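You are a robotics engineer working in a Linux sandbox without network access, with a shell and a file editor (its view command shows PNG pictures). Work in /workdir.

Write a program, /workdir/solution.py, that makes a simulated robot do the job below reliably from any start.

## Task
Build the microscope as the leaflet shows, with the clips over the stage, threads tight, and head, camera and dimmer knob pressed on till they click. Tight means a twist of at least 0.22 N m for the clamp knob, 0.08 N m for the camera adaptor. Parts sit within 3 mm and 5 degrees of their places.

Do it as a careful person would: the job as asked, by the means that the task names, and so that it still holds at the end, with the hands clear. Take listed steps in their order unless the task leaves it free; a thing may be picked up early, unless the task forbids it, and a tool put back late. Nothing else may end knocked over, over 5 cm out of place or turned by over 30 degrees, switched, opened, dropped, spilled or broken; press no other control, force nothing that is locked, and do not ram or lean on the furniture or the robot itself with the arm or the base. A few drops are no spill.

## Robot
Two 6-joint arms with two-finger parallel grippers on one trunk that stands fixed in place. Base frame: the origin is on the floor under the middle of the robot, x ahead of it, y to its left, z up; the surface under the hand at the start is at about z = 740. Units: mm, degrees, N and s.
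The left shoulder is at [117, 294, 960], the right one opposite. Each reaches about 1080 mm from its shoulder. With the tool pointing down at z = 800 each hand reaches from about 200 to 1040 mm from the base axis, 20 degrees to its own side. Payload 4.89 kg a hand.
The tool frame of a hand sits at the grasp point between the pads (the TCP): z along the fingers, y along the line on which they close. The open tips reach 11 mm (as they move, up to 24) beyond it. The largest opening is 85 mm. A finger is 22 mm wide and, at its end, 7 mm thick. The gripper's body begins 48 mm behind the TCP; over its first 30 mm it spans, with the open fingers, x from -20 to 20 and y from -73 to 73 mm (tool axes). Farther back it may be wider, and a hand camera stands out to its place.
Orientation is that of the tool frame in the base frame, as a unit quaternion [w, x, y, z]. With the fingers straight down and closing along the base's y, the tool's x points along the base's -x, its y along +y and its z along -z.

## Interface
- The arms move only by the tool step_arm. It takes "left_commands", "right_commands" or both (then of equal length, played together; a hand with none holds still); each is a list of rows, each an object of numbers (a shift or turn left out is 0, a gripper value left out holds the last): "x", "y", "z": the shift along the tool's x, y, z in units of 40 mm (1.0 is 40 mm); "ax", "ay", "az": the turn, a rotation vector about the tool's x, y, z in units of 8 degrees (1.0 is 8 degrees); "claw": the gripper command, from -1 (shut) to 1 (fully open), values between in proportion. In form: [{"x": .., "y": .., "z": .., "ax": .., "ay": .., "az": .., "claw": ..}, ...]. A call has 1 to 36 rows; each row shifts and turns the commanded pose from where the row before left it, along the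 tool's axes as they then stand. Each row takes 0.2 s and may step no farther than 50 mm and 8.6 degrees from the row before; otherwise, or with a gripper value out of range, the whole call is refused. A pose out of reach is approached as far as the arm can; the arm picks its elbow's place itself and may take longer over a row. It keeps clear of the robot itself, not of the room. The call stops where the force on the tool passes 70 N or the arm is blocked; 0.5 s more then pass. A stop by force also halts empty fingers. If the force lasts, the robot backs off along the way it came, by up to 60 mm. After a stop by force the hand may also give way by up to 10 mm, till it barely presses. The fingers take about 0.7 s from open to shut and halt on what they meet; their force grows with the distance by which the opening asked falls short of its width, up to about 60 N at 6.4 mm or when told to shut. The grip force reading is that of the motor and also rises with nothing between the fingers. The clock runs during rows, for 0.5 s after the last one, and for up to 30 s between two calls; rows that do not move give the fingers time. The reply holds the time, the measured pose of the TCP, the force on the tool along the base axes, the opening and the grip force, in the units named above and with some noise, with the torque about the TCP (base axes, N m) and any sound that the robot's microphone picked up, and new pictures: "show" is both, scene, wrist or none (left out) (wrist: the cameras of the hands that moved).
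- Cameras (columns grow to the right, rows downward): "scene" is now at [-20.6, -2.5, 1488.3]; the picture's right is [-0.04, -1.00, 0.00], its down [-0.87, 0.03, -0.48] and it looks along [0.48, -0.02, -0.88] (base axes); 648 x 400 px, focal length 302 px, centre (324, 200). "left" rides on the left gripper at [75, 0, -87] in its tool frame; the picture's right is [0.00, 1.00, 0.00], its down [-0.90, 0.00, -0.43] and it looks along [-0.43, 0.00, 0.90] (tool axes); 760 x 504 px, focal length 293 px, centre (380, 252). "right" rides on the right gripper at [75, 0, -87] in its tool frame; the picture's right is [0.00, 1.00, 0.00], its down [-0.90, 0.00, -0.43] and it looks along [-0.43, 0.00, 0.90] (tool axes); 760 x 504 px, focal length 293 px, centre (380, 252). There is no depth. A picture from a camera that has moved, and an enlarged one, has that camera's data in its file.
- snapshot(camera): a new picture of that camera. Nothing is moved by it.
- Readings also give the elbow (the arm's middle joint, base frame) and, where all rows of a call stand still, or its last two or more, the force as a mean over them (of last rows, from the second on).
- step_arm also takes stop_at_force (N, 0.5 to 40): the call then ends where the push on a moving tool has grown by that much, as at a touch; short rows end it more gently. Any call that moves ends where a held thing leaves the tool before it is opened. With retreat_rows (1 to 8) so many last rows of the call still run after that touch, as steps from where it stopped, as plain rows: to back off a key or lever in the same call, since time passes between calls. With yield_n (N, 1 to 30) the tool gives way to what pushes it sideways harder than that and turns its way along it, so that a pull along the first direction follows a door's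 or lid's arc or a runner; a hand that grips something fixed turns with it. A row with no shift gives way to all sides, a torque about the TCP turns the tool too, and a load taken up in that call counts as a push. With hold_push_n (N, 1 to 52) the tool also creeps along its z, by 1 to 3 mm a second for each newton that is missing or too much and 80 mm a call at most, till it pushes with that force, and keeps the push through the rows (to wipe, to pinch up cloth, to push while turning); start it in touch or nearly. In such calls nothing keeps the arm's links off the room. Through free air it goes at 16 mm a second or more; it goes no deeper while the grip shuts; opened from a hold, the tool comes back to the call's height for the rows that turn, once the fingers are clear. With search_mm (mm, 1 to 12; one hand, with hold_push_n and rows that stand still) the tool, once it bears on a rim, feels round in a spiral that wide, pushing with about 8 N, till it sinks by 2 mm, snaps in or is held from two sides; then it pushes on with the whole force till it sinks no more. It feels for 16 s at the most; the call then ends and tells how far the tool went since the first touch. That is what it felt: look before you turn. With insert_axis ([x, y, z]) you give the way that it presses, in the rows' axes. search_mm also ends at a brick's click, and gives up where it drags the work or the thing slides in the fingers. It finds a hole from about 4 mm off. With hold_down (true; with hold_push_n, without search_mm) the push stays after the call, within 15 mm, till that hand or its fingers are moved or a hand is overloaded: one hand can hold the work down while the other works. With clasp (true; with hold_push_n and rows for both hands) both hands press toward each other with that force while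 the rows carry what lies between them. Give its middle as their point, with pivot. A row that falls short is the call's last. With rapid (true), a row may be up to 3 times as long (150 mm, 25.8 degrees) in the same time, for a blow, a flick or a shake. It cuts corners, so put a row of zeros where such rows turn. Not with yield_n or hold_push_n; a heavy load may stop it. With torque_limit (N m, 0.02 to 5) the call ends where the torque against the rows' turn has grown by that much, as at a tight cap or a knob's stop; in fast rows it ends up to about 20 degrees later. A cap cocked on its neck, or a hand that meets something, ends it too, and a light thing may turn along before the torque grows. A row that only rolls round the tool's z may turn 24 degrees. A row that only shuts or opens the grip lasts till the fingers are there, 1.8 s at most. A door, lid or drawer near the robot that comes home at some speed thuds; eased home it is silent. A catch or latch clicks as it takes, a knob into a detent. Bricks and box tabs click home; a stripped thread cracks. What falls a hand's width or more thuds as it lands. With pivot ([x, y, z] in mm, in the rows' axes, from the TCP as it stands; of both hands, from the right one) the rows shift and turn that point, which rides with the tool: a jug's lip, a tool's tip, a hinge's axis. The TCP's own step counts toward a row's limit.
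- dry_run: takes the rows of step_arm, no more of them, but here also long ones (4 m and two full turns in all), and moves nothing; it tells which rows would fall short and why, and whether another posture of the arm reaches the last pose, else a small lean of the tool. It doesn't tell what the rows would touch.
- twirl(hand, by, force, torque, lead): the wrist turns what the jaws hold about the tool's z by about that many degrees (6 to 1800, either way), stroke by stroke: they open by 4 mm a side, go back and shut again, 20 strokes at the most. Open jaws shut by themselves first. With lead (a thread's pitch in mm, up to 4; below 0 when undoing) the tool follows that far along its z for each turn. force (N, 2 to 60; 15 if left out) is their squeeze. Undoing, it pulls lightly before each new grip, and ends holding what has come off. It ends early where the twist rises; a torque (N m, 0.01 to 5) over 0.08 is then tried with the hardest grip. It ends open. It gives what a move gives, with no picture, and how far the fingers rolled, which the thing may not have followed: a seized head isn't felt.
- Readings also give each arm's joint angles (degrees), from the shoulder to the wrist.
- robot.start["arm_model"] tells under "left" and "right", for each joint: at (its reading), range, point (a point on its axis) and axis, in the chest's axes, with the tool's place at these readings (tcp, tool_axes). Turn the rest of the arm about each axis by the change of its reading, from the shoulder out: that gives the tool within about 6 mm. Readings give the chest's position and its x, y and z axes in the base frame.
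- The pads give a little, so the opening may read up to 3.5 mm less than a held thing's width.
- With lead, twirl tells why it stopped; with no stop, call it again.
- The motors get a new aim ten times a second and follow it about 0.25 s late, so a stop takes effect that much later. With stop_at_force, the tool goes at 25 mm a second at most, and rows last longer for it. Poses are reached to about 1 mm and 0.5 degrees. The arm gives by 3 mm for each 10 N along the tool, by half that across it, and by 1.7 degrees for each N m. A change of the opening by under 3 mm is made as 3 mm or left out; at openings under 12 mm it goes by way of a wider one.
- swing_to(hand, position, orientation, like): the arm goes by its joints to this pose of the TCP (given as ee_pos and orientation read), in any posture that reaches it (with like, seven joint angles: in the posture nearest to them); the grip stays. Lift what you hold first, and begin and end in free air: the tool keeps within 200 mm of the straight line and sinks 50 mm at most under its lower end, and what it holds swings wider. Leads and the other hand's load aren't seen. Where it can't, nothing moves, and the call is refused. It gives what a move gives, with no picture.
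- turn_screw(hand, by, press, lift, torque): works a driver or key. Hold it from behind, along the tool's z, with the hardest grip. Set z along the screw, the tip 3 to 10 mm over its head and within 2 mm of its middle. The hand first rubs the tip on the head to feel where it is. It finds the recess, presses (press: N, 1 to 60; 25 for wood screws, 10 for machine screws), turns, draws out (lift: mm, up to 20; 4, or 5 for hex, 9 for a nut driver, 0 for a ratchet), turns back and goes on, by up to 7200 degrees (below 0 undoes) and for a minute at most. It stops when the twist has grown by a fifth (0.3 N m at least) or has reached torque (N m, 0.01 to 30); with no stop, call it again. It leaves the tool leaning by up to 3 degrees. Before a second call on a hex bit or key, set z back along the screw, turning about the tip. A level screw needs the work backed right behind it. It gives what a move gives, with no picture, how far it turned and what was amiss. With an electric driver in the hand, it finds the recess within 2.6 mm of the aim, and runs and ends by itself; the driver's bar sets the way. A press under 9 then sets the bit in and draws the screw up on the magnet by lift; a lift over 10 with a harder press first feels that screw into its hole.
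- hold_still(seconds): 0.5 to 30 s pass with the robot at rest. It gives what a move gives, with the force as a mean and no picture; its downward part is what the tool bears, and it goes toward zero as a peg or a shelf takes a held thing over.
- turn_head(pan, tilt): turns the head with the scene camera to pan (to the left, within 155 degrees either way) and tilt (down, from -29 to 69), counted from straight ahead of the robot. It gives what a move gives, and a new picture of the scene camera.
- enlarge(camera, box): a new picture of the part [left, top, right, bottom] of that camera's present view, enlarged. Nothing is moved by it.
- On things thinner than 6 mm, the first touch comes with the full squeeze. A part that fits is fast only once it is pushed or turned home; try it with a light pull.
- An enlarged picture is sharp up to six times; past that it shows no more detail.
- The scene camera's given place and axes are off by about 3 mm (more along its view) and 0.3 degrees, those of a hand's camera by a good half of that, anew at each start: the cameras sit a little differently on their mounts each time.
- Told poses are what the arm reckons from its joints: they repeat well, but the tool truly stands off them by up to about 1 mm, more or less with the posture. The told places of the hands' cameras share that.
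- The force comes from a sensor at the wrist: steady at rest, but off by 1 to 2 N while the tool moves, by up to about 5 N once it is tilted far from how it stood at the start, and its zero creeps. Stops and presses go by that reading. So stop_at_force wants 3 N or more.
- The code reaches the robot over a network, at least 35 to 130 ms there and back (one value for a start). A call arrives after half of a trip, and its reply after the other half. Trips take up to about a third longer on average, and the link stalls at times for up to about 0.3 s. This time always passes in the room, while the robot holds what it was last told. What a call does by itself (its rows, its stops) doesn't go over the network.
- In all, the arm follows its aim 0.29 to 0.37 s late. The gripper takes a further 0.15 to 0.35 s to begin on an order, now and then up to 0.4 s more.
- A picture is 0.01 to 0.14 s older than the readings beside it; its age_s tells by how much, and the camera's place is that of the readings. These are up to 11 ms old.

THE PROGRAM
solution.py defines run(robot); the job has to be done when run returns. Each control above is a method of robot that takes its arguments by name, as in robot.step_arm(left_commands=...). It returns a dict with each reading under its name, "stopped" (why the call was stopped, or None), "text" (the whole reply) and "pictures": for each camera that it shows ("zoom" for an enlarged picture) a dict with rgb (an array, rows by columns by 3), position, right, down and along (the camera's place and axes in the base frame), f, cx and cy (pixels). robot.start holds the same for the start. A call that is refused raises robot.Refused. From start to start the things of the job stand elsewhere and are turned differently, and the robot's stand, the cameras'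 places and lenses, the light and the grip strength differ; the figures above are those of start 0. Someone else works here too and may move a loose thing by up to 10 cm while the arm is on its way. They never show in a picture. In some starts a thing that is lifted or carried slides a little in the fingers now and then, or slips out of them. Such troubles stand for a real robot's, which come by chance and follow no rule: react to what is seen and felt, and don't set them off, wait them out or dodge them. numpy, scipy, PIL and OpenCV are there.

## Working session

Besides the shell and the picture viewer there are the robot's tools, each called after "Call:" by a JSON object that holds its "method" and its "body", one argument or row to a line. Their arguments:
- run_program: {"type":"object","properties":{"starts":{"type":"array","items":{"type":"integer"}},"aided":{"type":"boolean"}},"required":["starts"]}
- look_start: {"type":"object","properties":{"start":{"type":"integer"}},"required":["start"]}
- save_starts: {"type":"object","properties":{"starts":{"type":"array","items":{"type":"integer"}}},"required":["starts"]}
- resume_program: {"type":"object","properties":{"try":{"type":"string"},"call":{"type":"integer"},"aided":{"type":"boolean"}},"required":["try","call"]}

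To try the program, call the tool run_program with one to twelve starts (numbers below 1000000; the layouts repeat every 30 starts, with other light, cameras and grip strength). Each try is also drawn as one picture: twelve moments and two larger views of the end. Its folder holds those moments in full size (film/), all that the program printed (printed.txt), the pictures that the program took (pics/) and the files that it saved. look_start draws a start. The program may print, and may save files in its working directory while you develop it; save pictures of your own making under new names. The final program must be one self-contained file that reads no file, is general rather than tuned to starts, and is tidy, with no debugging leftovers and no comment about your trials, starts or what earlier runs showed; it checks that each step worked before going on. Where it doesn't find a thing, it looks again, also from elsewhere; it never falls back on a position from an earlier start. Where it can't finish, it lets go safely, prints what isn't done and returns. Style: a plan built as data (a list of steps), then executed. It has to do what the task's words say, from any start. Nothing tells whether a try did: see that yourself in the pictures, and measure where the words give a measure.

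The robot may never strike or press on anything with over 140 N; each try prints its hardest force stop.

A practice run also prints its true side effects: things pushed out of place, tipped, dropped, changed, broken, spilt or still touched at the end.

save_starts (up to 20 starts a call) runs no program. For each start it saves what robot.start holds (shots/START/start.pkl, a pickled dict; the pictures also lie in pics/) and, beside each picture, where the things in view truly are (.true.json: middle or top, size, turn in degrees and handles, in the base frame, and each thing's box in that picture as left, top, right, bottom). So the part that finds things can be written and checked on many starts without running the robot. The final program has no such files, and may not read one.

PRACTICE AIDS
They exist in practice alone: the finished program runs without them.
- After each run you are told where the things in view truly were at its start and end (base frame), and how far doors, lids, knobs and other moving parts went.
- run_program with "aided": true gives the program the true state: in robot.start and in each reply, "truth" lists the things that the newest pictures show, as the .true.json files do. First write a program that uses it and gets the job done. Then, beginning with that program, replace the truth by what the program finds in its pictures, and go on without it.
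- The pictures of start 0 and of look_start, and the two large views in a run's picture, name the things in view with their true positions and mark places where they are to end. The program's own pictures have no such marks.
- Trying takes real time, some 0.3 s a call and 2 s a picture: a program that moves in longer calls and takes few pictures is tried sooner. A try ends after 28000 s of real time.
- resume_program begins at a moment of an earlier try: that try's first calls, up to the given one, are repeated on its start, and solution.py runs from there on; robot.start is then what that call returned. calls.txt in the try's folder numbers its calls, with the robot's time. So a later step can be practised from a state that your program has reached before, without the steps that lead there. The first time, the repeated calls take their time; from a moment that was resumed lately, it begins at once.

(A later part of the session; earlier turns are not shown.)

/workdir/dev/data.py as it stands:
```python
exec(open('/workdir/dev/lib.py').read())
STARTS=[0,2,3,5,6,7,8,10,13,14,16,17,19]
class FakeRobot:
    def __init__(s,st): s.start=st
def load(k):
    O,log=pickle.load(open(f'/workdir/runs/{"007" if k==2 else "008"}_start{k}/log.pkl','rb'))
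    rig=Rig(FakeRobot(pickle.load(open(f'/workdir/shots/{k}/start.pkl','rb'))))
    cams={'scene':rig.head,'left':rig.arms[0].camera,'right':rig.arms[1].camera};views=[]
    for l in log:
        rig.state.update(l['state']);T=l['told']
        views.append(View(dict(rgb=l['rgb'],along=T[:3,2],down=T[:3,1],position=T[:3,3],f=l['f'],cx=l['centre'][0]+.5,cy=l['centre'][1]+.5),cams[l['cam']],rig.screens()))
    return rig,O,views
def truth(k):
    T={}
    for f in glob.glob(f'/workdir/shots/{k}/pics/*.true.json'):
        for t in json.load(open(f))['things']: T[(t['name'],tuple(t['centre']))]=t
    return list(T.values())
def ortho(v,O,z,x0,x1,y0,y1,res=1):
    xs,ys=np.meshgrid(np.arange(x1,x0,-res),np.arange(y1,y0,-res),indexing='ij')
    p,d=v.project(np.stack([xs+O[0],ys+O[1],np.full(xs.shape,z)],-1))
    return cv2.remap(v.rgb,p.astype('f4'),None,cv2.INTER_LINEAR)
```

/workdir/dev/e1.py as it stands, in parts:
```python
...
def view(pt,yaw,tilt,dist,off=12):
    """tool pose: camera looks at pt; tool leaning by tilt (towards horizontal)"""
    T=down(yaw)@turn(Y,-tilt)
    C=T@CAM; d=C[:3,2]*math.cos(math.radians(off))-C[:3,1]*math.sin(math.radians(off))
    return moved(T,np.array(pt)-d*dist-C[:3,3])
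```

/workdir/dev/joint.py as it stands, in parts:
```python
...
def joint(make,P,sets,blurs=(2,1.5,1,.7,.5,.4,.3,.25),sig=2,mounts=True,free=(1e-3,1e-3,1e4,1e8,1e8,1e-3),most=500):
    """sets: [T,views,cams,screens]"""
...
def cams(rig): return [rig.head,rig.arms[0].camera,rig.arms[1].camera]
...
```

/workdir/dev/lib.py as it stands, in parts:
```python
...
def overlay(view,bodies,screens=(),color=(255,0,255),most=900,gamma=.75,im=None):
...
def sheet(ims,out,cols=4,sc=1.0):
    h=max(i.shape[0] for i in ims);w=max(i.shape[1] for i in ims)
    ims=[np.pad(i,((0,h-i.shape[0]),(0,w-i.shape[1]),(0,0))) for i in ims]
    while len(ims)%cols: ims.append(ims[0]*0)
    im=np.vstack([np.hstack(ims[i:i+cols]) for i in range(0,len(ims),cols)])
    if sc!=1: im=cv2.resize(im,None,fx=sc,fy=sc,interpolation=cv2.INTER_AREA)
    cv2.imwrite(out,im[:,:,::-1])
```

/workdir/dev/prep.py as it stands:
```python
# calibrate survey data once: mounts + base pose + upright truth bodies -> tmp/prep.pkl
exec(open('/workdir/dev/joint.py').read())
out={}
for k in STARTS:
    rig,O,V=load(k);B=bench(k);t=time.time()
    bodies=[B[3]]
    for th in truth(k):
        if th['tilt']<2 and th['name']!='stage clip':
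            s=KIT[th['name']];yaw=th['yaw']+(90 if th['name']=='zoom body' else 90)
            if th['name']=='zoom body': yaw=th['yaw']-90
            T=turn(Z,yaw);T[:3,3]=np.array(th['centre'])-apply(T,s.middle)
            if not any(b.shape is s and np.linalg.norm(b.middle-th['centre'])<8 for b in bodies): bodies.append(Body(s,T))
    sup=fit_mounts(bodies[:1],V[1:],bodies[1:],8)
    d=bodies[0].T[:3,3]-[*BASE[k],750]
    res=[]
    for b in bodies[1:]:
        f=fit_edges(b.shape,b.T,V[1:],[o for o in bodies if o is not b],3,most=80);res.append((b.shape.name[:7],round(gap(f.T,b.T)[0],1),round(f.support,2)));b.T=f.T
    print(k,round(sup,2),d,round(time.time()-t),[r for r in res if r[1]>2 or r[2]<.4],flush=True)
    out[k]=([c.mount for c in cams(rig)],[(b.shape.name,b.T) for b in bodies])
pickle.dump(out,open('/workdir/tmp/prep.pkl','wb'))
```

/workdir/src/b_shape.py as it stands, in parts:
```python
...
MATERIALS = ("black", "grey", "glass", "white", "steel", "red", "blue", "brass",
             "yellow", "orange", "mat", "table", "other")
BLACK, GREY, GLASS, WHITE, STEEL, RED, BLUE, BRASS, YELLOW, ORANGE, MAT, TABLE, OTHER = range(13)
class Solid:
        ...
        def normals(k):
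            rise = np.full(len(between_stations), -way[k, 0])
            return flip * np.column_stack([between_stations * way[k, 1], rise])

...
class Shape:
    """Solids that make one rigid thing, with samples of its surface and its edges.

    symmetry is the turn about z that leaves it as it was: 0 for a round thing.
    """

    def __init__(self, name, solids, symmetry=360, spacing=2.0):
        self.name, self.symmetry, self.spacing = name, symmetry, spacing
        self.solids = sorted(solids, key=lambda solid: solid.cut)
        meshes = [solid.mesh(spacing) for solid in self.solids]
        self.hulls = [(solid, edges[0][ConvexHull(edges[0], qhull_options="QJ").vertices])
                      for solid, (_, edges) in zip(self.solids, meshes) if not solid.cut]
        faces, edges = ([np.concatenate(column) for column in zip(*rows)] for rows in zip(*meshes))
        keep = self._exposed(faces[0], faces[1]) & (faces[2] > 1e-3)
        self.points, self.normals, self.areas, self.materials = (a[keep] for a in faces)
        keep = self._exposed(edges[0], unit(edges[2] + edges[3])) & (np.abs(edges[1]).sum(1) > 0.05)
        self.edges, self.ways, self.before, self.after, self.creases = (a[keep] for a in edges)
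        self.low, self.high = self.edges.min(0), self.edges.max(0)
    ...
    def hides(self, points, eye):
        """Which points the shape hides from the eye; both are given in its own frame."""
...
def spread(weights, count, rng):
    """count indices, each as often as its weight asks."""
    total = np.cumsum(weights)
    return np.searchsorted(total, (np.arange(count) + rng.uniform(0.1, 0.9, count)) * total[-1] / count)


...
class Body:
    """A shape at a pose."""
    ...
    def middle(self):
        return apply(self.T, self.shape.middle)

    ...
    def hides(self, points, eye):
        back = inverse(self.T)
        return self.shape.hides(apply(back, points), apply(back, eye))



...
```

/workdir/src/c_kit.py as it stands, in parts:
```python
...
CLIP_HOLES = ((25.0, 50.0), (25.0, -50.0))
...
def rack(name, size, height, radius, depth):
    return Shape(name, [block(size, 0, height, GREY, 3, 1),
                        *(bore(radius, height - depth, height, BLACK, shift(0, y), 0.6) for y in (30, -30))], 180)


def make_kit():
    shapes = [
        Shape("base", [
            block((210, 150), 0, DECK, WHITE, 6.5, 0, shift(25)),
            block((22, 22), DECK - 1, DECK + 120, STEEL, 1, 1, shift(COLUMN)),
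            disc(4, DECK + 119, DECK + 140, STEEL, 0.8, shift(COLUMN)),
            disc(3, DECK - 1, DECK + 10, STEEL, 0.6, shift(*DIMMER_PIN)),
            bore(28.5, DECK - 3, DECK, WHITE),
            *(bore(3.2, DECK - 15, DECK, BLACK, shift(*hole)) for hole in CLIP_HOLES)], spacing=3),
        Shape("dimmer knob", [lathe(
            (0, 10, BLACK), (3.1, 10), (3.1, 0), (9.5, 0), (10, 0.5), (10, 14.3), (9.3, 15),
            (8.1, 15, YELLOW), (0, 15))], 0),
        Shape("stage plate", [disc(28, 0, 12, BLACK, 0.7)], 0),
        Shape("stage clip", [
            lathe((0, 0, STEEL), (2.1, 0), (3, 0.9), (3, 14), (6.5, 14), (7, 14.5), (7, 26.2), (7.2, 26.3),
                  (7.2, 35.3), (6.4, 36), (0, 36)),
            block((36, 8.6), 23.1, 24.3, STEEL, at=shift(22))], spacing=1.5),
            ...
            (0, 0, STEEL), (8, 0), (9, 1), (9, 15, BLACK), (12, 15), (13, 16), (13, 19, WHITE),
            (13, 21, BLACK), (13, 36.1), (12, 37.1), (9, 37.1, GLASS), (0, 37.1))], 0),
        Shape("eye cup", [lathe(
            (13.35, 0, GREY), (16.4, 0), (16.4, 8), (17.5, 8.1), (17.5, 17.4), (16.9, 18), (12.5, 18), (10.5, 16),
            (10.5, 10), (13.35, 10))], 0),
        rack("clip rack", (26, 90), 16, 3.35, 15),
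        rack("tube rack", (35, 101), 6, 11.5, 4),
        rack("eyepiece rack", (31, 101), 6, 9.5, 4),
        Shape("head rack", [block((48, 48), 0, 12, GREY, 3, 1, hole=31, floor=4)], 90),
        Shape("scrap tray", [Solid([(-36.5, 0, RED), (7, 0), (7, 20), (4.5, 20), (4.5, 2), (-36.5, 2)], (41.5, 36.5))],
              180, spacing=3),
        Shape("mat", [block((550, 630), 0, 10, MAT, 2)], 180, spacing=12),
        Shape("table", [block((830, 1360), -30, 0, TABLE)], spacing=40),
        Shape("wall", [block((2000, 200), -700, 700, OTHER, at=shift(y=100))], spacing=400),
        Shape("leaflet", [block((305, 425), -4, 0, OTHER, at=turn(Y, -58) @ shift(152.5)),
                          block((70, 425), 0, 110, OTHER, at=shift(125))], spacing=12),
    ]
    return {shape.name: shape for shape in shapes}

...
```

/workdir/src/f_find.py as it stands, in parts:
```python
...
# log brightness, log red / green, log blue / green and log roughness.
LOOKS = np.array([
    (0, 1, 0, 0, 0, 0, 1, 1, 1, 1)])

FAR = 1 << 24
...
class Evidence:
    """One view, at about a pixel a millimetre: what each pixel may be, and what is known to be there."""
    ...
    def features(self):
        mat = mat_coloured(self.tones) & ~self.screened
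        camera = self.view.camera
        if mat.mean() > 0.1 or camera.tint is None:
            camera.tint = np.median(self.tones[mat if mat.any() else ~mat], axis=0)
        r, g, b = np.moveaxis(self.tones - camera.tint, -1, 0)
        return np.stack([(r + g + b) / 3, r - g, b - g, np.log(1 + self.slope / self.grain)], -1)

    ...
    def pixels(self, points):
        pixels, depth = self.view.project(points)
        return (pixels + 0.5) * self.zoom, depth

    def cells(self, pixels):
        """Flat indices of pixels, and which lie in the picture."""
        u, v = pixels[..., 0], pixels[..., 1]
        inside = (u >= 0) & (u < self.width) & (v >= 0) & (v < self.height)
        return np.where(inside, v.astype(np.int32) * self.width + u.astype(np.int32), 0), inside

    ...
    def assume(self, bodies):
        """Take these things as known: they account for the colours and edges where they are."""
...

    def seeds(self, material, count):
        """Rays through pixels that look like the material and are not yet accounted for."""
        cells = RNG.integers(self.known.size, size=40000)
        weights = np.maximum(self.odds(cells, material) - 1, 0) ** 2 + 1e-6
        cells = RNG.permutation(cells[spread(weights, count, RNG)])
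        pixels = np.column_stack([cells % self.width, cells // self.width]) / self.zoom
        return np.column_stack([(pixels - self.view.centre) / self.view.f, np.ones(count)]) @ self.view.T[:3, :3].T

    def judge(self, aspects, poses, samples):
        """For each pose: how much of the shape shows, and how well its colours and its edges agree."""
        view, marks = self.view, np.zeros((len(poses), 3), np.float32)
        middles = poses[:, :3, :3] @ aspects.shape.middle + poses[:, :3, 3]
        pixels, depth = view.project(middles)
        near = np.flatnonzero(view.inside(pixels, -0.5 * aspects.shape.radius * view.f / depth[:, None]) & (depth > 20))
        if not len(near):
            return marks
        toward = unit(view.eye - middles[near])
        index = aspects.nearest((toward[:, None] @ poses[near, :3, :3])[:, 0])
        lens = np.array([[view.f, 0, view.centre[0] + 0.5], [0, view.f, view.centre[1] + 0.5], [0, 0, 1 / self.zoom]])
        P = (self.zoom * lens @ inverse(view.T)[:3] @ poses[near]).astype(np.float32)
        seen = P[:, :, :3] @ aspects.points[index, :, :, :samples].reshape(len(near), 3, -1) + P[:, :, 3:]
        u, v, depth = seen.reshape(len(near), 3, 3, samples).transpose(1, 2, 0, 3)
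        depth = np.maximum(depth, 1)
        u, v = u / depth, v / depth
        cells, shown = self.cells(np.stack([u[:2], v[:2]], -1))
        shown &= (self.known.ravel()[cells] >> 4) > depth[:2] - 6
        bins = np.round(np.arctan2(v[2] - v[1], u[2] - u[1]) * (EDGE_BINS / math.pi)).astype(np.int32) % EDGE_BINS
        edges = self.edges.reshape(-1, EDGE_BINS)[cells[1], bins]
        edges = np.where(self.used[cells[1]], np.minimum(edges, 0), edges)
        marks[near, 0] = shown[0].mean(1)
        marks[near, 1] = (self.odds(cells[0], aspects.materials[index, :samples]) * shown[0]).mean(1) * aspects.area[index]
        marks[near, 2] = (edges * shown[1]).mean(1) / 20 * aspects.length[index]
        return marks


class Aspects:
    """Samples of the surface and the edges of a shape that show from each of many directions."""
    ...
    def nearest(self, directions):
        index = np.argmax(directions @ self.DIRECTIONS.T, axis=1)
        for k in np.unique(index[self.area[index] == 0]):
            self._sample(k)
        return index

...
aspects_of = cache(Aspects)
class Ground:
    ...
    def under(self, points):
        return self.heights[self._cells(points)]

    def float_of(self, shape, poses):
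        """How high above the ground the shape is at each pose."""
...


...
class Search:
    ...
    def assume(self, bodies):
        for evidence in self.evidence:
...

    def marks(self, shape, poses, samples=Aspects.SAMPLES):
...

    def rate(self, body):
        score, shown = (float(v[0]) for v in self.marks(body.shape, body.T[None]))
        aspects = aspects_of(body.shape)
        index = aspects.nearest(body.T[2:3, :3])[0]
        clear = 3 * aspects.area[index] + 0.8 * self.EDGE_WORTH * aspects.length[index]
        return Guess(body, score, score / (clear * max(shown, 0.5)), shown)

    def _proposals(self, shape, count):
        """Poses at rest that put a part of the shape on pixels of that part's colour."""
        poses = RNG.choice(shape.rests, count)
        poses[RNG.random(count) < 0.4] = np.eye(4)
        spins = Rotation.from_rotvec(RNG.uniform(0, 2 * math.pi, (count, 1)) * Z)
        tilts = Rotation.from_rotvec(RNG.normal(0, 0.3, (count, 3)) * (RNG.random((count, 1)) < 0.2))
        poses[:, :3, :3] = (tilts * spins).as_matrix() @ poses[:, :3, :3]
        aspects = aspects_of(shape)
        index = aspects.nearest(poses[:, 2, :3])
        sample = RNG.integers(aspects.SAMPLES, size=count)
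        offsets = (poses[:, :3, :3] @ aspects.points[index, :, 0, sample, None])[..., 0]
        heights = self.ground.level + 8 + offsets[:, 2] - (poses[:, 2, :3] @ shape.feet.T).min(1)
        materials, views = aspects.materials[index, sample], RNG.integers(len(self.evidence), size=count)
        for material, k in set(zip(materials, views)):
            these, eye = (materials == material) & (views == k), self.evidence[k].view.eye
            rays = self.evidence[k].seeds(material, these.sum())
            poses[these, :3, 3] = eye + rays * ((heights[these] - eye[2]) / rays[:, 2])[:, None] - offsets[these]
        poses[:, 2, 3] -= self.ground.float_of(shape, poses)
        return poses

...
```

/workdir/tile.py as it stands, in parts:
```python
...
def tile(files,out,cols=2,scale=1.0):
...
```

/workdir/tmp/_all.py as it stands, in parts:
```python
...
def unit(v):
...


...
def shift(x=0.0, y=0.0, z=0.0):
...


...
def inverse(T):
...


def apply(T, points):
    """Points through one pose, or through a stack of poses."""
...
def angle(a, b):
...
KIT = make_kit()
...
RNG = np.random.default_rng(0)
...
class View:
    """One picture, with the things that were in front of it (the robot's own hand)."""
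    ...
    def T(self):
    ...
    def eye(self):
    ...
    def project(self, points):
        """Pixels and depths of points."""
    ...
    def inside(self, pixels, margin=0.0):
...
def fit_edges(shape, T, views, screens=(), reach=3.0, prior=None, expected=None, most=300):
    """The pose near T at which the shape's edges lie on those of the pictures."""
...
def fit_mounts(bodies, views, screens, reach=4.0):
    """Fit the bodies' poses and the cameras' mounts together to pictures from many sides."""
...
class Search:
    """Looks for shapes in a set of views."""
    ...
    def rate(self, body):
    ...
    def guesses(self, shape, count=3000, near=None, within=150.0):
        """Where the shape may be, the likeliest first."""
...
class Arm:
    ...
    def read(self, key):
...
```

```bash
cd /workdir && cat >> dev/joint.py <<'E'
def prepared(k):
    rig,O,V=load(k);m,b=pickle.load(open('/workdir/tmp/prep.pkl','rb'))[k]
    for c,x in zip(cams(rig),m): c.mount=x
    bodies=[Body(KIT[n],T) for n,T in b];T=bodies[0].T
    F=[Body(KIT['table'],T@shift(215,0,-10)),Body(KIT['mat'],T@shift(100,0,-10)),Body(KIT['leaflet'],T@shift(179,90)),bodies[0]]
    return rig,V,F,bodies[1:]
def crops(V,body,others=(),n=4,size=300,pad=1.5,draw=True):
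    out=[]
    for v in V:
        p,d=v.project(body.middle);r=pad*body.shape.radius*v.f/d
        if v.inside(p,.5*r) and not any(s.hides(body.middle[None],v.eye)[0] for s in v.screens):
            s=size/(2*r);w=View.__new__(View);w.__dict__.update(v.__dict__)
            M=np.array([[s,0,size/2-s*p[0]],[0,s,size/2-s*p[1]]]);w.rgb=cv2.warpAffine(v.rgb,M,(size,size),flags=cv2.INTER_CUBIC);w.f=v.f*s;w.centre=M@[*v.centre,1];w.size=np.array([size,size])
            out.append((-r,overlay(w,[body] if draw else [],others,most=250)))
    return [o[1] for o in sorted(out,key=lambda o:o[0])[:n]]
E
cat > dev/t.py <<'E'
exec(open('/workdir/dev/joint.py').read())
ims=[]
for k in (0,6,13):
    rig,V,F,B=prepared(k);z=[b for b in B if b.shape.name=='zoom body'][0]
    print([t for t in truth(k) if t['name']=='zoom body'][0]);c=crops(V[1:],z,n=5,size=340,pad=1.2);ims+=c+[c[0]*0]*(5-len(c))
sheet(ims,'tmp/a.png',5)
E
python dev/t.py
```

```text
{'name': 'zoom body', 'centre': [335.0, 184.0, 787.0], 'size': [65.0, 54.0, 74.0], 'yaw': -157.0, 'tilt': 0, 'foot_top_z': [750.0, 824.0], 'box': [41, 0, 136, 30]}
{'name': 'zoom body', 'centre': [485.0, -207.0, 787.0], 'size': [65.0, 54.0, 74.0], 'yaw': -67.0, 'tilt': 0, 'foot_top_z': [750.0, 824.0], 'box': [0, 98, 111, 168]}
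{'name': 'zoom body', 'centre': [445.0, -121.0, 787.0], 'size': [65.0, 54.0, 74.0], 'yaw': -90.0, 'tilt': 0, 'foot_top_z': [750.0, 824.0], 'box': [0, 0, 68, 62]}
```

View /workdir/tmp/a.png

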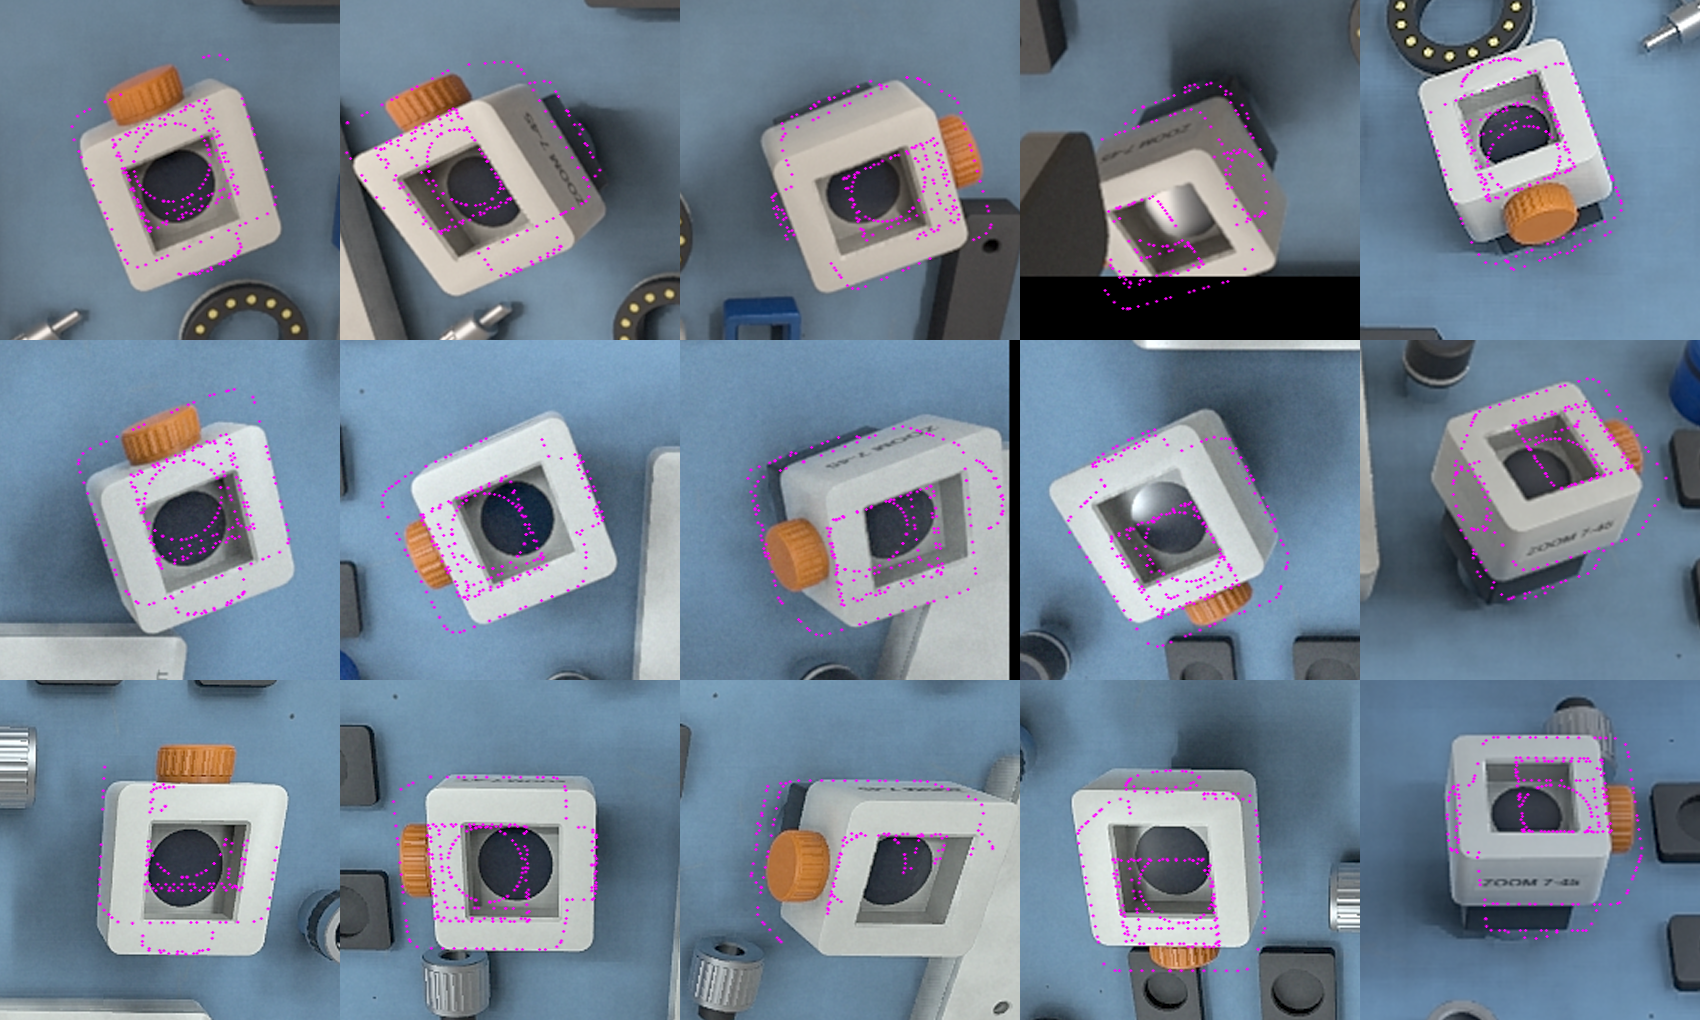

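```bash
cd /workdir && sed -i "/if th\['name'\]=='zoom body': yaw=/d" dev/prep.py && python - <<'E'
s=open('/workdir/dev/prep.py').read()
s=s.replace("sup=fit_mounts(bodies[:1],V[1:],bodies[1:],8)","fit_mounts(bodies[:1],V[1:],bodies[1:],8);big=[b for b in bodies if b.shape.name in('base','zoom body','focus arm','stage plate','long spacer','eye cup')]\n    for b in big[1:]: b.T=fit_edges(b.shape,b.T,V[1:],[],4,most=80).T\n    sup=fit_mounts(big,V[1:],[b for b in bodies if b not in big],2)")
open('/workdir/dev/prep.py','w').write(s)
E
python dev/prep.py | cut -c1-200
cat > dev/looks.py <<'E'
exec(open('/workdir/dev/joint.py').read())
import collections,re
D=collections.defaultdict(list);use_found=os.path.exists('/workdir/tmp/found.pkl') and 'found' in sys.argv
for k in STARTS:
    rig,V,F,B=prepared(k)
    if use_found: B=[Body(KIT[n],T) for n,T in pickle.load(open('/workdir/tmp/found.pkl','rb'))[k]]
    for v in V[1:]:
        e=Evidence(v,750);e.assume(F+B);f=e.features().reshape(-1,4);known=e.known.ravel()
        for m in (MAT,TABLE):
            c=np.flatnonzero(known==FAR+m)
            if not use_found and len(c): c=c[(np.abs(f[c,2]-np.median(f[c,2]))<.15)&(np.abs(f[c,1]-np.median(f[c,1]))<.15)]
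            if len(c): D[m].append(f[RNG.choice(c,len(c)//500+1)])
        for b in [F[3]]+B:
            s=b.shape;eye=apply(inverse(b.T),v.eye);w=s.areas*np.maximum((s.normals*unit(eye-s.points)).sum(1),0)
            i=spread(w,100 if s.name!='base' else 60,RNG);i=i[~s.hides(s.points[i]+.3*s.normals[i],eye)]
            p,d=e.pixels(apply(b.T,s.points[i]));c,ins=e.cells(p);ins&=(known[c]>>4)>d-8
            for m in set(s.materials[i]): D[m].append(f[c[ins&(s.materials[i]==m)]])
N={BLACK:4,GREY:3,GLASS:2,WHITE:3,STEEL:4,RED:2,BLUE:3,BRASS:2,YELLOW:1,ORANGE:1,MAT:5,TABLE:4}
rows=[]
for m,n in N.items():
    x=np.concatenate(D[m]) if D[m] else np.zeros((0,4))
    if len(x)<20: rows.append((m,1,0,1.2,-.2,.5,.5,.3,.2,.5));continue
    x=x[RNG.permutation(len(x))[:20000]].astype(float);best=None
    for rep in range(4):
        mu=x[RNG.choice(len(x),n)];sd=np.tile(x.std(0),(n,1));pi=np.ones(n)/n
        for it in range(60):
            q=(((x[:,None]-mu)/sd)**2).sum(2);L=pi/(30*sd.prod(1))*(1+q/8)**-6;tot=L.sum(1,keepdims=True)+.002;r=L/tot;u=r*12/(8+q)
            pi=r.sum(0)/r.sum();mu=(u.T@x)/u.sum(0)[:,None];sd=np.sqrt(np.einsum('ik,ikj->kj',u,(x[:,None]-mu)**2)/r.sum(0)[:,None]+np.array([.06,.02,.02,.1])**2)
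        ll=np.log(tot).mean()
        if best is None or ll>best[0]: best=(ll,pi,mu,sd)
    print(MATERIALS[m],len(x),round(best[0],2))
    rows+=[(m,p,*a,*b) for p,a,b in zip(*best[1:])]
txt='LOOKS = np.array([\n'+''.join('    (%s, %s),\n'%(MATERIALS[int(r[0])].upper(),', '.join('%.2f'%v for v in r[1:])) for r in rows)+'])'
s=open('/workdir/src/f_find.py').read();i=s.index('LOOKS = np.array([');j=s.index('])',i)+2
open('/workdir/src/f_find.py','w').write(s[:i]+txt+s[j:]);print(txt)
E
python dev/looks.py
```

```text
0 0.47 [-0.66 -0.14  2.17] 12 [('short s', 1.1, 0.38), ('eyepiec', 2.8, 0.43), ('eye tub', 0.9, 0.39), ('eyepiec', 2.4, 0.44)]
2 0.52 [-0.08  0.82 -0.99] 10 [('short s', 1.3, 0.34), ('eye tub', 1.6, 0.38)]
3 0.47 [1.15 1.47 2.48] 9 [('short s', 3.2, 0.27), ('ring li', 3.2, 0.31), ('column ', 2.8, 0.38), ('eye tub', 3.2, 0.36), ('eyepiec', 4.2, 0.41), ('eye tub', 2.7, 0.38), ('eye cup', 0.1, 0.38), ('dim
5 0.5 [-0.59 -0.96  0.99] 10 [('column ', 1.2, 0.37), ('eye tub', 1.7, 0.37), ('eyepiec', 2.3, 0.38), ('eye tub', 1.5, 0.37), ('eyepiec', 2.3, 0.4)]
6 0.49 [-0.88  1.14  0.51] 10 [('short s', 1.5, 0.33), ('ring li', 0.9, 0.39), ('column ', 1.6, 0.34), ('eye tub', 1.9, 0.35), ('eye tub', 2.1, 0.38), ('eyepiec', 2.1, 0.41)]
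7 0.5 [-1.01 -0.52 -1.59] 11 [('ring li', 1.9, 0.37), ('column ', 2.1, 0.35), ('eye tub', 2.1, 0.41), ('eye tub', 2.3, 0.45)]
8 0.46 [ 1.02 -1.15  0.64] 9 [('short s', 1.4, 0.37), ('ring li', 2.2, 0.43), ('column ', 1.7, 0.38), ('eye tub', 1.6, 0.35), ('eyepiec', 2.6, 0.39), ('eye tub', 2.2, 0.36), ('eyepiec', 2.7, 0.43), ('
10 0.44 [0.12 0.4  1.07] 11 [('short s', 1.7, 0.38), ('ring li', 2.4, 0.43), ('column ', 1.8, 0.38), ('eye tub', 0.9, 0.36), ('eye cup', 0.1, 0.31), ('eyepiec', 2.9, 0.4), ('eye cup', 0.2, 0.36)]
13 0.52 [-0.4  -1.03  0.08] 12 [('short s', 0.6, 0.39), ('eyepiec', 2.7, 0.5), ('eye tub', 2.1, 0.44), ('eyepiec', 2.8, 0.46)]
14 0.47 [-1.77 -0.46  0.25] 11 [('short s', 1.1, 0.33), ('column ', 1.4, 0.34), ('eye tub', 2.5, 0.39), ('eyepiec', 2.8, 0.47), ('dimmer ', 2.7, 0.41)]
16 0.48 [ 1.01  0.55 -0.18] 12 [('short s', 1.2, 0.36), ('ring li', 1.7, 0.35), ('column ', 0.9, 0.39), ('eye tub', 1.3, 0.39), ('eyepiec', 2.5, 0.44), ('eyepiec', 2.0, 0.36)]
17 0.52 [ 1.34  0.61 -3.87] 10 [('short s', 3.0, 0.32), ('ring li', 2.7, 0.4), ('column ', 2.5, 0.38), ('eye tub', 3.8, 0.32), ('eyepiec', 2.9, 0.44), ('eye tub', 5.2, 0.4), ('eyepiec', 3.1, 0.48), ('
19 0.5 [-1.4   1.42  0.49] 11 [('short s', 0.7, 0.35), ('ring li', 2.1, 0.37), ('eye tub', 2.4, 0.42), ('eyepiec', 2.9, 0.52), ('eye tub', 2.2, 0.4), ('dimmer ', 2.9, 0.41)]
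black 20000 1.85
grey 8411 3.12
glass 5789 2.04
white 16172 4.52
steel 9038 2.31
blue 8366 1.41
brass 8354 0.84
yellow 2073 1.9
orange 520 0.63
mat 20000 5.93
table 20000 5.87
LOOKS = np.array([
    (BLACK, 0.57, -0.74, 0.24, -0.16, 1.36, 0.30, 0.03, 0.03, 0.70),
    (BLACK, 0.25, -1.16, 0.13, -0.07, 1.31, 0.30, 0.05, 0.04, 0.56),
    (BLACK, 0.13, -0.79, 0.07, -0.04, 2.46, 0.33, 0.05, 0.04, 0.35),
    (BLACK, 0.05, -0.45, 0.30, -0.49, 2.83, 0.35, 0.04, 0.13, 0.29),
    (GREY, 0.22, -0.77, 0.21, -0.14, 2.36, 0.39, 0.03, 0.03, 0.44),
    (GREY, 0.54, -0.26, 0.21, -0.14, 1.19, 0.12, 0.03, 0.03, 0.66),
    (GREY, 0.24, -0.95, 0.15, -0.07, 1.64, 0.37, 0.05, 0.04, 0.57),
    (GLASS, 0.29, -1.13, 0.20, -0.09, 1.80, 0.51, 0.05, 0.06, 0.72),
    (GLASS, 0.71, -0.83, 0.14, -0.00, 0.73, 0.13, 0.06, 0.05, 0.38),
    (WHITE, 0.38, 0.22, 0.25, -0.22, 1.57, 0.31, 0.03, 0.03, 0.69),
    (WHITE, 0.08, -0.23, 0.19, -0.14, 1.89, 0.28, 0.04, 0.04, 0.72),
    (WHITE, 0.54, 0.45, 0.26, -0.22, 0.29, 0.12, 0.02, 0.02, 0.20),
    (STEEL, 0.17, -0.46, -0.00, 0.01, 1.15, 0.17, 0.03, 0.03, 0.41),
    (STEEL, 0.22, -0.78, 0.20, -0.13, 1.91, 0.46, 0.04, 0.04, 0.66),
    (STEEL, 0.13, -0.40, 0.05, -0.02, 2.23, 0.18, 0.04, 0.03, 0.41),
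    (STEEL, 0.48, 0.10, 0.25, -0.18, 1.92, 0.31, 0.03, 0.03, 0.76),
    (RED, 1.00, 0.00, 1.20, -0.20, 0.50, 0.50, 0.30, 0.20, 0.50),
    (BLUE, 0.27, -0.98, -0.48, 0.46, 1.55, 0.18, 0.09, 0.04, 0.64),
    (BLUE, 0.13, -0.52, -0.15, 0.20, 2.02, 0.35, 0.07, 0.06, 0.39),
    (BLUE, 0.60, -0.50, -0.30, 0.32, 1.71, 0.28, 0.05, 0.04, 0.58),
    (BRASS, 0.59, -0.43, 0.51, -1.13, 0.82, 0.25, 0.03, 0.05, 0.56),
    (BRASS, 0.41, -0.47, 0.38, -0.77, 2.38, 0.38, 0.11, 0.26, 0.32),
    (YELLOW, 1.00, -0.01, 0.44, -1.13, 1.22, 0.13, 0.03, 0.19, 0.94),
    (ORANGE, 1.00, -0.24, 0.80, -0.83, 1.62, 0.17, 0.06, 0.17, 0.56),
    (MAT, 0.03, -0.62, 0.06, -0.04, 1.99, 0.40, 0.04, 0.03, 0.48),
    (MAT, 0.01, -0.14, 0.11, -0.08, 1.94, 0.24, 0.03, 0.03, 0.44),
    (MAT, 0.71, 0.04, -0.01, -0.00, 0.30, 0.11, 0.02, 0.02, 0.17),
    (MAT, 0.06, -0.34, 0.02, -0.02, 1.39, 0.26, 0.03, 0.03, 0.48),
    (MAT, 0.18, -0.18, 0.01, -0.01, 0.71, 0.15, 0.02, 0.02, 0.30),
    (TABLE, 0.04, -0.86, 0.27, -0.19, 0.60, 0.28, 0.03, 0.04, 0.30),
    (TABLE, 0.81, 0.39, 0.28, -0.27, 0.20, 0.14, 0.02, 0.02, 0.15),
    (TABLE, 0.05, -0.30, 0.28, -0.25, 2.12, 0.49, 0.04, 0.04, 0.66),
    (TABLE, 0.10, 0.12, 0.29, -0.27, 0.84, 0.20, 0.02, 0.03, 0.40),
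])
```

```bash
cd /workdir && cat > dev/det.py <<'E'
exec(open('/workdir/dev/joint.py').read())
WANT={n:1 for n in KIT if KIT[n].spacing<=3 and n!='base'}
for n in('stage clip','eye tube','eyepiece','eye cup'): WANT[n]=2
def find_all(S,F,want,verbose=False):
    found=[];want=dict(want)
    for rnd in range(4):
        S.assume(F+[g.body for g in found])
        pool=[g for n,c in want.items() if c for g in S.guesses(KIT[n])]
        while True:
            pool=[g for g in pool if want[g.body.shape.name]]
            ok=[g for g in pool if g.merit>(0.4,0.3,0.2,0.1)[rnd]]
            if not ok: break
            g=max(ok,key=lambda g:g.score);found.append(g);want[g.body.shape.name]-=1
            if verbose: print(rnd,g.body.shape.name,round(g.score/1000),round(g.merit,2),round(g.views,1),g.body.middle,round(angle(g.body.T[:3,2],Z)))
            S.assume(F+[g.body for g in found])
            pool=[S.rate(o.body) if np.linalg.norm(o.body.middle-g.body.middle)<o.body.shape.radius+g.body.shape.radius+30 else o for o in pool if o is not g]
        if not any(want.values()): break
    return found
def compare(k,bodies):
    bad=[]
    for t in truth(k):
        c=[b for b in bodies if b.shape.name==t['name']]
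        if not c: bad.append((t['name'],'missing'));continue
        b=min(c,key=lambda b:np.linalg.norm(b.middle-t['centre']));d=np.linalg.norm(b.middle-t['centre']);a=angle(b.T[:3,2],Z)
        if d>6 or abs(a-t['tilt'])>15: bad.append((t['name'],round(d),round(a),t['tilt']))
    return sorted(set(bad))
if __name__=='__main__':
    for k in map(int,sys.argv[1:]):
        rig,V,F,B=prepared(k);t=time.time();S=Search(V[1:],F);t1=time.time()-t
        G=find_all(S,F,WANT,len(sys.argv)==2)
        print(k,round(t1),round(time.time()-t),len(G),compare(k,[g.body for g in G]),flush=True)
        pickle.dump([(g.body.shape.name,g.body.T,g.score,g.merit) for g in G],open(f'/workdir/tmp/det{k}.pkl','wb'))
E
OMP_NUM_THREADS=1 python dev/det.py 13
```

```text
0 head 150 0.84 7.5 [ 606.84 -140.99  778.14] 5
0 scrap tray 125 0.54 6.4 [ 610.64 -364.3   752.99] 5
0 focus arm 115 0.97 6.3 [567.77 302.21 768.72] 0
0 ring light 108 0.86 7.6 [566.76 229.54 765.05] 1
0 zoom body 87 0.89 6.4 [ 443.92 -121.65  788.29] 1
0 tube rack 84 0.67 7.4 [ 478.74 -226.28  755.  ] 1
0 eyepiece rack 73 0.75 6.3 [ 418.5  -226.26  754.59] 7
0 clip rack 59 0.72 6.4 [369.73 259.66 758.89] 7
0 stage plate 51 0.82 5.3 [380.   159.61 756.21] 1
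0 long spacer 42 1.22 7.3 [459.45 149.42 770.34] 1
0 short spacer 34 0.91 8.2 [534.98 149.42 758.22] 180
0 clamp knob 31 0.85 6.7 [370.87  47.24 760.58] 0
0 camera 27 1.01 4.3 [ 708.58 -256.84  769.28] 0
0 column washer 27 0.83 6.8 [461.48 202.39 753.84] 3
0 eye cup 21 0.63 7.8 [ 576.29 -233.61  761.97] 177
0 eye cup 21 0.85 5.7 [ 358.72 -231.04  760.23] 0
1 camera adaptor 18 0.58 5.8 [ 511.77 -147.04  765.18] 92
1 eyepiece 17 0.9 4.7 [ 718.61 -135.95  769.79] 0
1 eye tube 16 0.71 5.0 [366.4  -91.36 770.01] 6
1 eyepiece 15 0.74 5.2 [ 636.65 -270.5   769.78] 0
1 eye tube 12 0.38 7.0 [ 480.02 -256.73  771.48] 5
1 head rack 2 0.4 0.3 [714.74 -73.85 760.97] 175
2 stage clip 10 0.34 7.7 [465.73 261.02 756.22] 89
2 dimmer knob 6 0.4 5.0 [ 308.14 -243.64  752.58] 34
2 stage clip 1 0.28 1.1 [751.67 -80.39 770.16] 93
13 3 27 25 [('eye cup', 3, 177, 0), ('short spacer', 1, 180, 0), ('stage clip', 118, 89, 18)]
```

```bash
cd /workdir && python - <<'E'
s=open('/workdir/src/f_find.py').read()
old=s[s.index("    def seeds(self"):s.index("    def judge(self")]
new='''    def rays(self, cells):
        pixels = np.column_stack([cells % self.width, cells // self.width]) / self.zoom
        return np.column_stack([(pixels - self.view.centre) / self.view.f, np.ones(len(cells))]) @ self.view.T[:3, :3].T

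    def oddness(self, points):
        """How little the pixels at these points look like what is known there, and which are in sight."""
        pixels, depth = self.pixels(points)
        cells, shown = self.cells(pixels)
        shown &= (self.known.ravel()[cells] >> 4) > depth - 6
        odds = np.max([self.odds(cells, material) for material in range(MAT)], 0)
        return np.maximum(odds, 0) * shown, shown

'''
s=s.replace(old,new)
old=s[s.index("    def _proposals(self"):]
new='''    def spots(self, middle, within, count):
        """Places near the ground where something lies that isn't accounted for, the plainest first."""
        steps = np.arange(-within, within, 3.0)
        points = np.stack([*np.meshgrid(middle[0] + steps, middle[1] + steps), np.zeros((len(steps),) * 2)], -1)
        points[..., 2] = self.ground.under(points) + 6
        odd, shown = sum(np.array(evidence.oddness(points), np.float32) for evidence in self.evidence)
        odd = ndimage.gaussian_filter(np.maximum(odd / (shown + 0.7) - 0.6, 0), 2.5)
        peaks = (odd == ndimage.maximum_filter(odd, 9)) & (odd > 0.05)
        return points[peaks][np.argsort(-odd[peaks])[:count]]

    def _seeds(self, materials, near, within):
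        """For each material, an eye and a ray through a pixel that has its looks and isn't accounted for."""
        points = near + RNG.uniform(-within, within, (int(np.clip(10 * within ** 2, 0, 30000)), 3)) * (1, 1, 0)
        points[:, 2] = self.ground.under(points) + RNG.uniform(0, 30, len(points))
        sights = [evidence.cells(evidence.pixels(points)[0]) for evidence in self.evidence]
        eyes, rays = np.zeros((2, len(materials), 3))
        for material in set(materials):
            weights = [np.maximum(evidence.odds(cells, material) - 0.5, 0) ** 2 * inside + 1e-6 * inside + 1e-12
                       for evidence, (cells, inside) in zip(self.evidence, sights)]
            these = RNG.permutation(np.flatnonzero(materials == material))
            views, picks = np.divmod(spread(np.concatenate(weights), len(these), RNG), len(points))
            for k in set(views):
                eyes[these[views == k]] = self.evidence[k].view.eye
                rays[these[views == k]] = self.evidence[k].rays(sights[k][0][picks[views == k]])
        return eyes, rays

    def _proposals(self, shape, count, near, within):
        """Poses at rest that put a piece of the shape on a pixel of that piece's colour."""
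        poses = RNG.choice(shape.rests, count)
        poses[RNG.random(count) < (0.4 if shape.tips else 1)] = np.eye(4)
        spins = Rotation.from_rotvec(RNG.uniform(0, 2 * math.pi, (count, 1)) * Z)
        tilts = Rotation.from_rotvec(RNG.normal(0, 0.3, (count, 3)) * (RNG.random((count, 1)) < 0.25 * shape.tips))
        poses[:, :3, :3] = (tilts * spins).as_matrix() @ poses[:, :3, :3]
        aspects = aspects_of(shape)
        index, sample = aspects.nearest(poses[:, 2, :3]), RNG.integers(aspects.SAMPLES, size=count)
        offsets = (poses[:, :3, :3] @ aspects.points[index, :, 0, sample, None])[..., 0]
        eyes, rays = self._seeds(aspects.materials[index, sample], near, within)
        poses[:, 2, 3] = self.ground.level + 8 - (poses[:, 2, :3] @ shape.feet.T).min(1)
        for _ in range(2):
            along = (poses[:, 2, 3] + offsets[:, 2] - eyes[:, 2]) / np.minimum(rays[:, 2], -0.05)
            poses[:, :3, 3] = eyes + rays * along[:, None] - offsets
            poses[:, 2, 3] -= self.ground.float_of(shape, poses)
        return poses

    def _vary(self, shape, poses, reach):
        """Poses near these: shifted, spun, rolled or tipped, and again about on the ground."""
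        count = len(poses)
        size = reach * RNG.choice([0.3, 0.6, 1.2], (count, 1))
        tip, spin, roll, settle = (RNG.random((count, 4)) < (0.3 * shape.tips, 0.6, 0.2, 0.6)).T
        turns = RNG.normal(size=(count, 3)) * np.column_stack([tip, tip, spin])
        turns += RNG.normal(size=(count, 1)) * poses[:, :3, 2] * roll[:, None]
        R = Rotation.from_rotvec(1.5 * turns * size / shape.radius).as_matrix()
        middles = poses[:, :3, :3] @ shape.middle + poses[:, :3, 3]
        varied = poses.copy()
        varied[:, :3, :3] = R @ poses[:, :3, :3]
        varied[:, :3, 3] = middles + 0.7 * size * RNG.normal(size=(count, 3)) - varied[:, :3, :3] @ shape.middle
        afloat = self.ground.float_of(shape, varied)
        varied[:, 2, 3] -= np.where(settle, afloat, np.minimum(afloat + 6, 0))
        return varied

    def _distinct(self, shape, poses, scores, count):
        """The best poses, few at any one place."""
        middles = poses[:, :3, :3] @ shape.middle + poses[:, :3, 3]
        scores, chosen = scores.astype(float), []
        for _ in range(count):
            best = int(np.argmax(scores))
            chosen.append(best)
            near = np.linalg.norm(middles - middles[best], axis=1) < 0.6 * shape.radius
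            alike = near & (poses[:, :3, 2] @ poses[best, :3, 2] > 0.8) & (
                (shape.symmetry != 360) | (poses[:, :3, 0] @ poses[best, :3, 0] > 0.7))
            scores[near] -= 0.12 * np.abs(scores[near])
            scores[alike] = -1e12
        return poses[chosen]

    def climb(self, shape, poses, reaches, brood, samples=Aspects.SAMPLES):
        """Improve each pose by small chance steps; poses that float or stand on their heads count less."""
        for reach in reaches:
            broods = self._vary(shape, np.repeat(poses, brood, 0), reach).reshape(len(poses), brood, 4, 4)
            broods[:, 0] = poses
            flat = broods.reshape(-1, 4, 4)
            scores = self.marks(shape, flat, samples)[0]
            doubt = 0.015 * np.maximum(self.ground.float_of(shape, flat) - 1, 0) + 0.04 * (1 - flat[:, 2, 2]) ** 2
            scores = (scores - doubt * np.abs(scores)).reshape(len(poses), brood)
            poses = broods[np.arange(len(poses)), scores.argmax(1)]
        return poses, scores.max(1)

    def guesses(self, shape, near, within):
        """Where the shape may be, the likeliest first."""
        wide = within > 60
        poses = self._proposals(shape, 3000 if wide else 1200, near, within)
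        scores = self.marks(shape, poses, 16)[0]
        stride = 0.2 * shape.radius + 2
        for count, reaches, brood, samples in ((48 if wide else 20, np.geomspace(stride, 0.5 * stride, 4), 12, 24),
                                               (14 if wide else 8, np.geomspace(0.7 * stride, 2, 6), 16, 48),
                                               (5 if wide else 3, np.geomspace(3, 0.8, 8), 20, 80)):
            poses, scores = self.climb(shape, self._distinct(shape, poses, scores, count), reaches, brood, samples)
        return [self.rate(Body(shape, poses[k]), scores[k]) for k in np.argsort(-scores)]
'''
s=s.replace(old,new)
s=s.replace('''    def rate(self, body):
        score, shown = (float(v[0]) for v in self.marks(body.shape, body.T[None]))
''','''    def rate(self, body, ceiling=math.inf):
        score, shown = (float(v[0]) for v in self.marks(body.shape, body.T[None]))
        score = min(score, ceiling)
''')
open('/workdir/src/f_find.py','w').write(s)
s=open('/workdir/src/b_shape.py').read()
s=s.replace("""    symmetry is the turn about z that leaves it as it was: 0 for a round thing.
    \"\"\"

    def __init__(self, name, solids, symmetry=360, spacing=2.0):
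        self.name, self.symmetry, self.spacing = name, symmetry, spacing
""","""    symmetry is the turn about z that leaves it as it was: 0 for a round thing.
    tips tells whether it may be found lying or leaning.
    \"\"\"

    def __init__(self, name, solids, symmetry=360, spacing=2.0, tips=True):
        self.name, self.symmetry, self.spacing, self.tips = name, symmetry, spacing, tips
""")
open('/workdir/src/b_shape.py','w').write(s)
s=open('/workdir/src/c_kit.py').read()
s=s.replace("for y in (30, -30))], 180)","for y in (30, -30))],\n                 180, tips=False)").replace("for hole in CLIP_HOLES)], spacing=3)","for hole in CLIP_HOLES)], spacing=3, tips=False)").replace("floor=4)], 90)","floor=4)], 90, tips=False)").replace("              180, spacing=3),","              180, spacing=3, tips=False),")
open('/workdir/src/c_kit.py','w').write(s)
s=open('/workdir/dev/det.py').read()
s=s.replace("and n!='base'}","and n not in('base','head rack')}")
old=s[s.index("        pool=[g for n,c"):s.index("        while True:")]
s=s.replace(old,"""        mid=F[3].T[:3,3]+[50,0,0]
        places=[(mid,450)] if rnd<2 else [(p,25) for p in S.spots(mid,450,4+2*rnd)]
        if verbose and rnd>1: print([tuple(p[:2].round()) for p,w in places])
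        pool=[g for n,c in want.items() if c for p,w in places for g in S.guesses(KIT[n],p,w)]
""").replace("(0.4,0.3,0.2,0.1)[rnd]]","(0.5,0.4,0.25,0.15)[rnd] and g.views>1.5]")
s=s.replace("S.rate(o.body) if","S.rate(o.body,o.score) if")
open('/workdir/dev/det.py','w').write(s)
E
OMP_NUM_THREADS=1 python dev/det.py 13 | tail -14
```

```text
0 eye cup 27 0.82 7.8 [ 575.63 -233.69  759.95] 1
0 column washer 27 0.84 6.8 [461.25 202.2  753.68] 3
0 eye cup 19 0.54 7.3 [623.17 231.16 762.96] 9
0 eyepiece 15 0.74 5.2 [ 636.56 -270.45  769.78] 0
1 ring light 92 0.74 7.6 [567.33 229.53 763.77] 0
1 camera adaptor 18 0.57 5.7 [ 512.04 -147.27  764.73] 90
1 eye tube 17 0.78 5.0 [365.7  -90.38 769.55] 2
1 eyepiece 16 0.87 4.6 [ 718.57 -135.88  769.91] 0
1 dimmer knob 6 0.4 5.0 [ 308.56 -243.46  753.75] 38
[(np.float64(485.0), np.float64(-231.0)), (np.float64(350.0), np.float64(-234.0)), (np.float64(485.0), np.float64(267.0)), (np.float64(743.0), np.float64(-90.0)), (np.float64(449.0), np.float64(-90.0)), (np.float64(458.0), np.float64(150.0)), (np.float64(371.0), np.float64(345.0)), (np.float64(626.0), np.float64(300.0))]
2 eye tube 11 0.36 7.0 [ 479.79 -256.93  770.78] 3
2 stage clip 10 0.32 7.7 [466.35 261.52 757.88] 92
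2 stage clip 6 0.28 5.3 [380.93 342.46 752.46] 19
13 3 25 24 [('eye cup', 216, 1, 0)]
```

```bash
cd /workdir && cat > dev/t.py <<'E'
exec(open('/workdir/dev/joint.py').read())
ims=[]
rig,V,F,B=prepared(13);G=[Body(KIT[n],T) for n,T,_,_ in pickle.load(open('tmp/det13.pkl','rb'))]
for b in G:
    if b.shape.name in('eye tube','eyepiece','stage clip','dimmer knob'):
        f=fit_edges(b.shape,b.T,V[1:],[],2,most=100);b.T=f.T
        print(b.shape.name,b.middle,round(f.support,2),[(t['centre'],t['size'],t['foot_top_z']) for t in truth(13) if t['name']==b.shape.name and np.linalg.norm(b.middle-t['centre'])<10][:1])
        for d in(True,False):
            c=crops(V[1:],b,n=4,size=220,pad=1.2,draw=d);ims+=c+[c[0]*0]*(4-len(c))
sheet(ims,'tmp/a.png',8)
E
python dev/t.py
```

```text
eyepiece [ 636.62 -270.67  769.74] 0.45 [([638.0, -269.0, 768.0], [26.0, 26.0, 37.0], [750.0, 787.0])]
eye tube [365.67 -89.92 769.49] 0.49 [([367.0, -89.0, 769.0], [28.0, 28.0, 38.0], [750.0, 788.0])]
eyepiece [ 719.01 -136.02  769.45] 0.52 [([720.0, -134.0, 768.0], [26.0, 26.0, 37.0], [750.0, 787.0])]
dimmer knob [ 308.23 -243.63  752.55] 0.49 [([310.0, -243.0, 752.0], [20.0, 20.0, 15.0], [738.0, 765.0])]
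eye tube [ 478.65 -256.21  771.51] 0.42 [([480.0, -255.0, 771.0], [28.0, 28.0, 38.0], [752.0, 790.0])]
stage clip [466.16 260.94 757.81] 0.29 [([465.0, 262.0, 756.0], [14.0, 47.0, 36.0], [747.0, 764.0])]
stage clip [381.34 342.81 752.72] 0.37 [([381.0, 343.0, 753.0], [14.0, 47.0, 36.0], [728.0, 778.0])]
```

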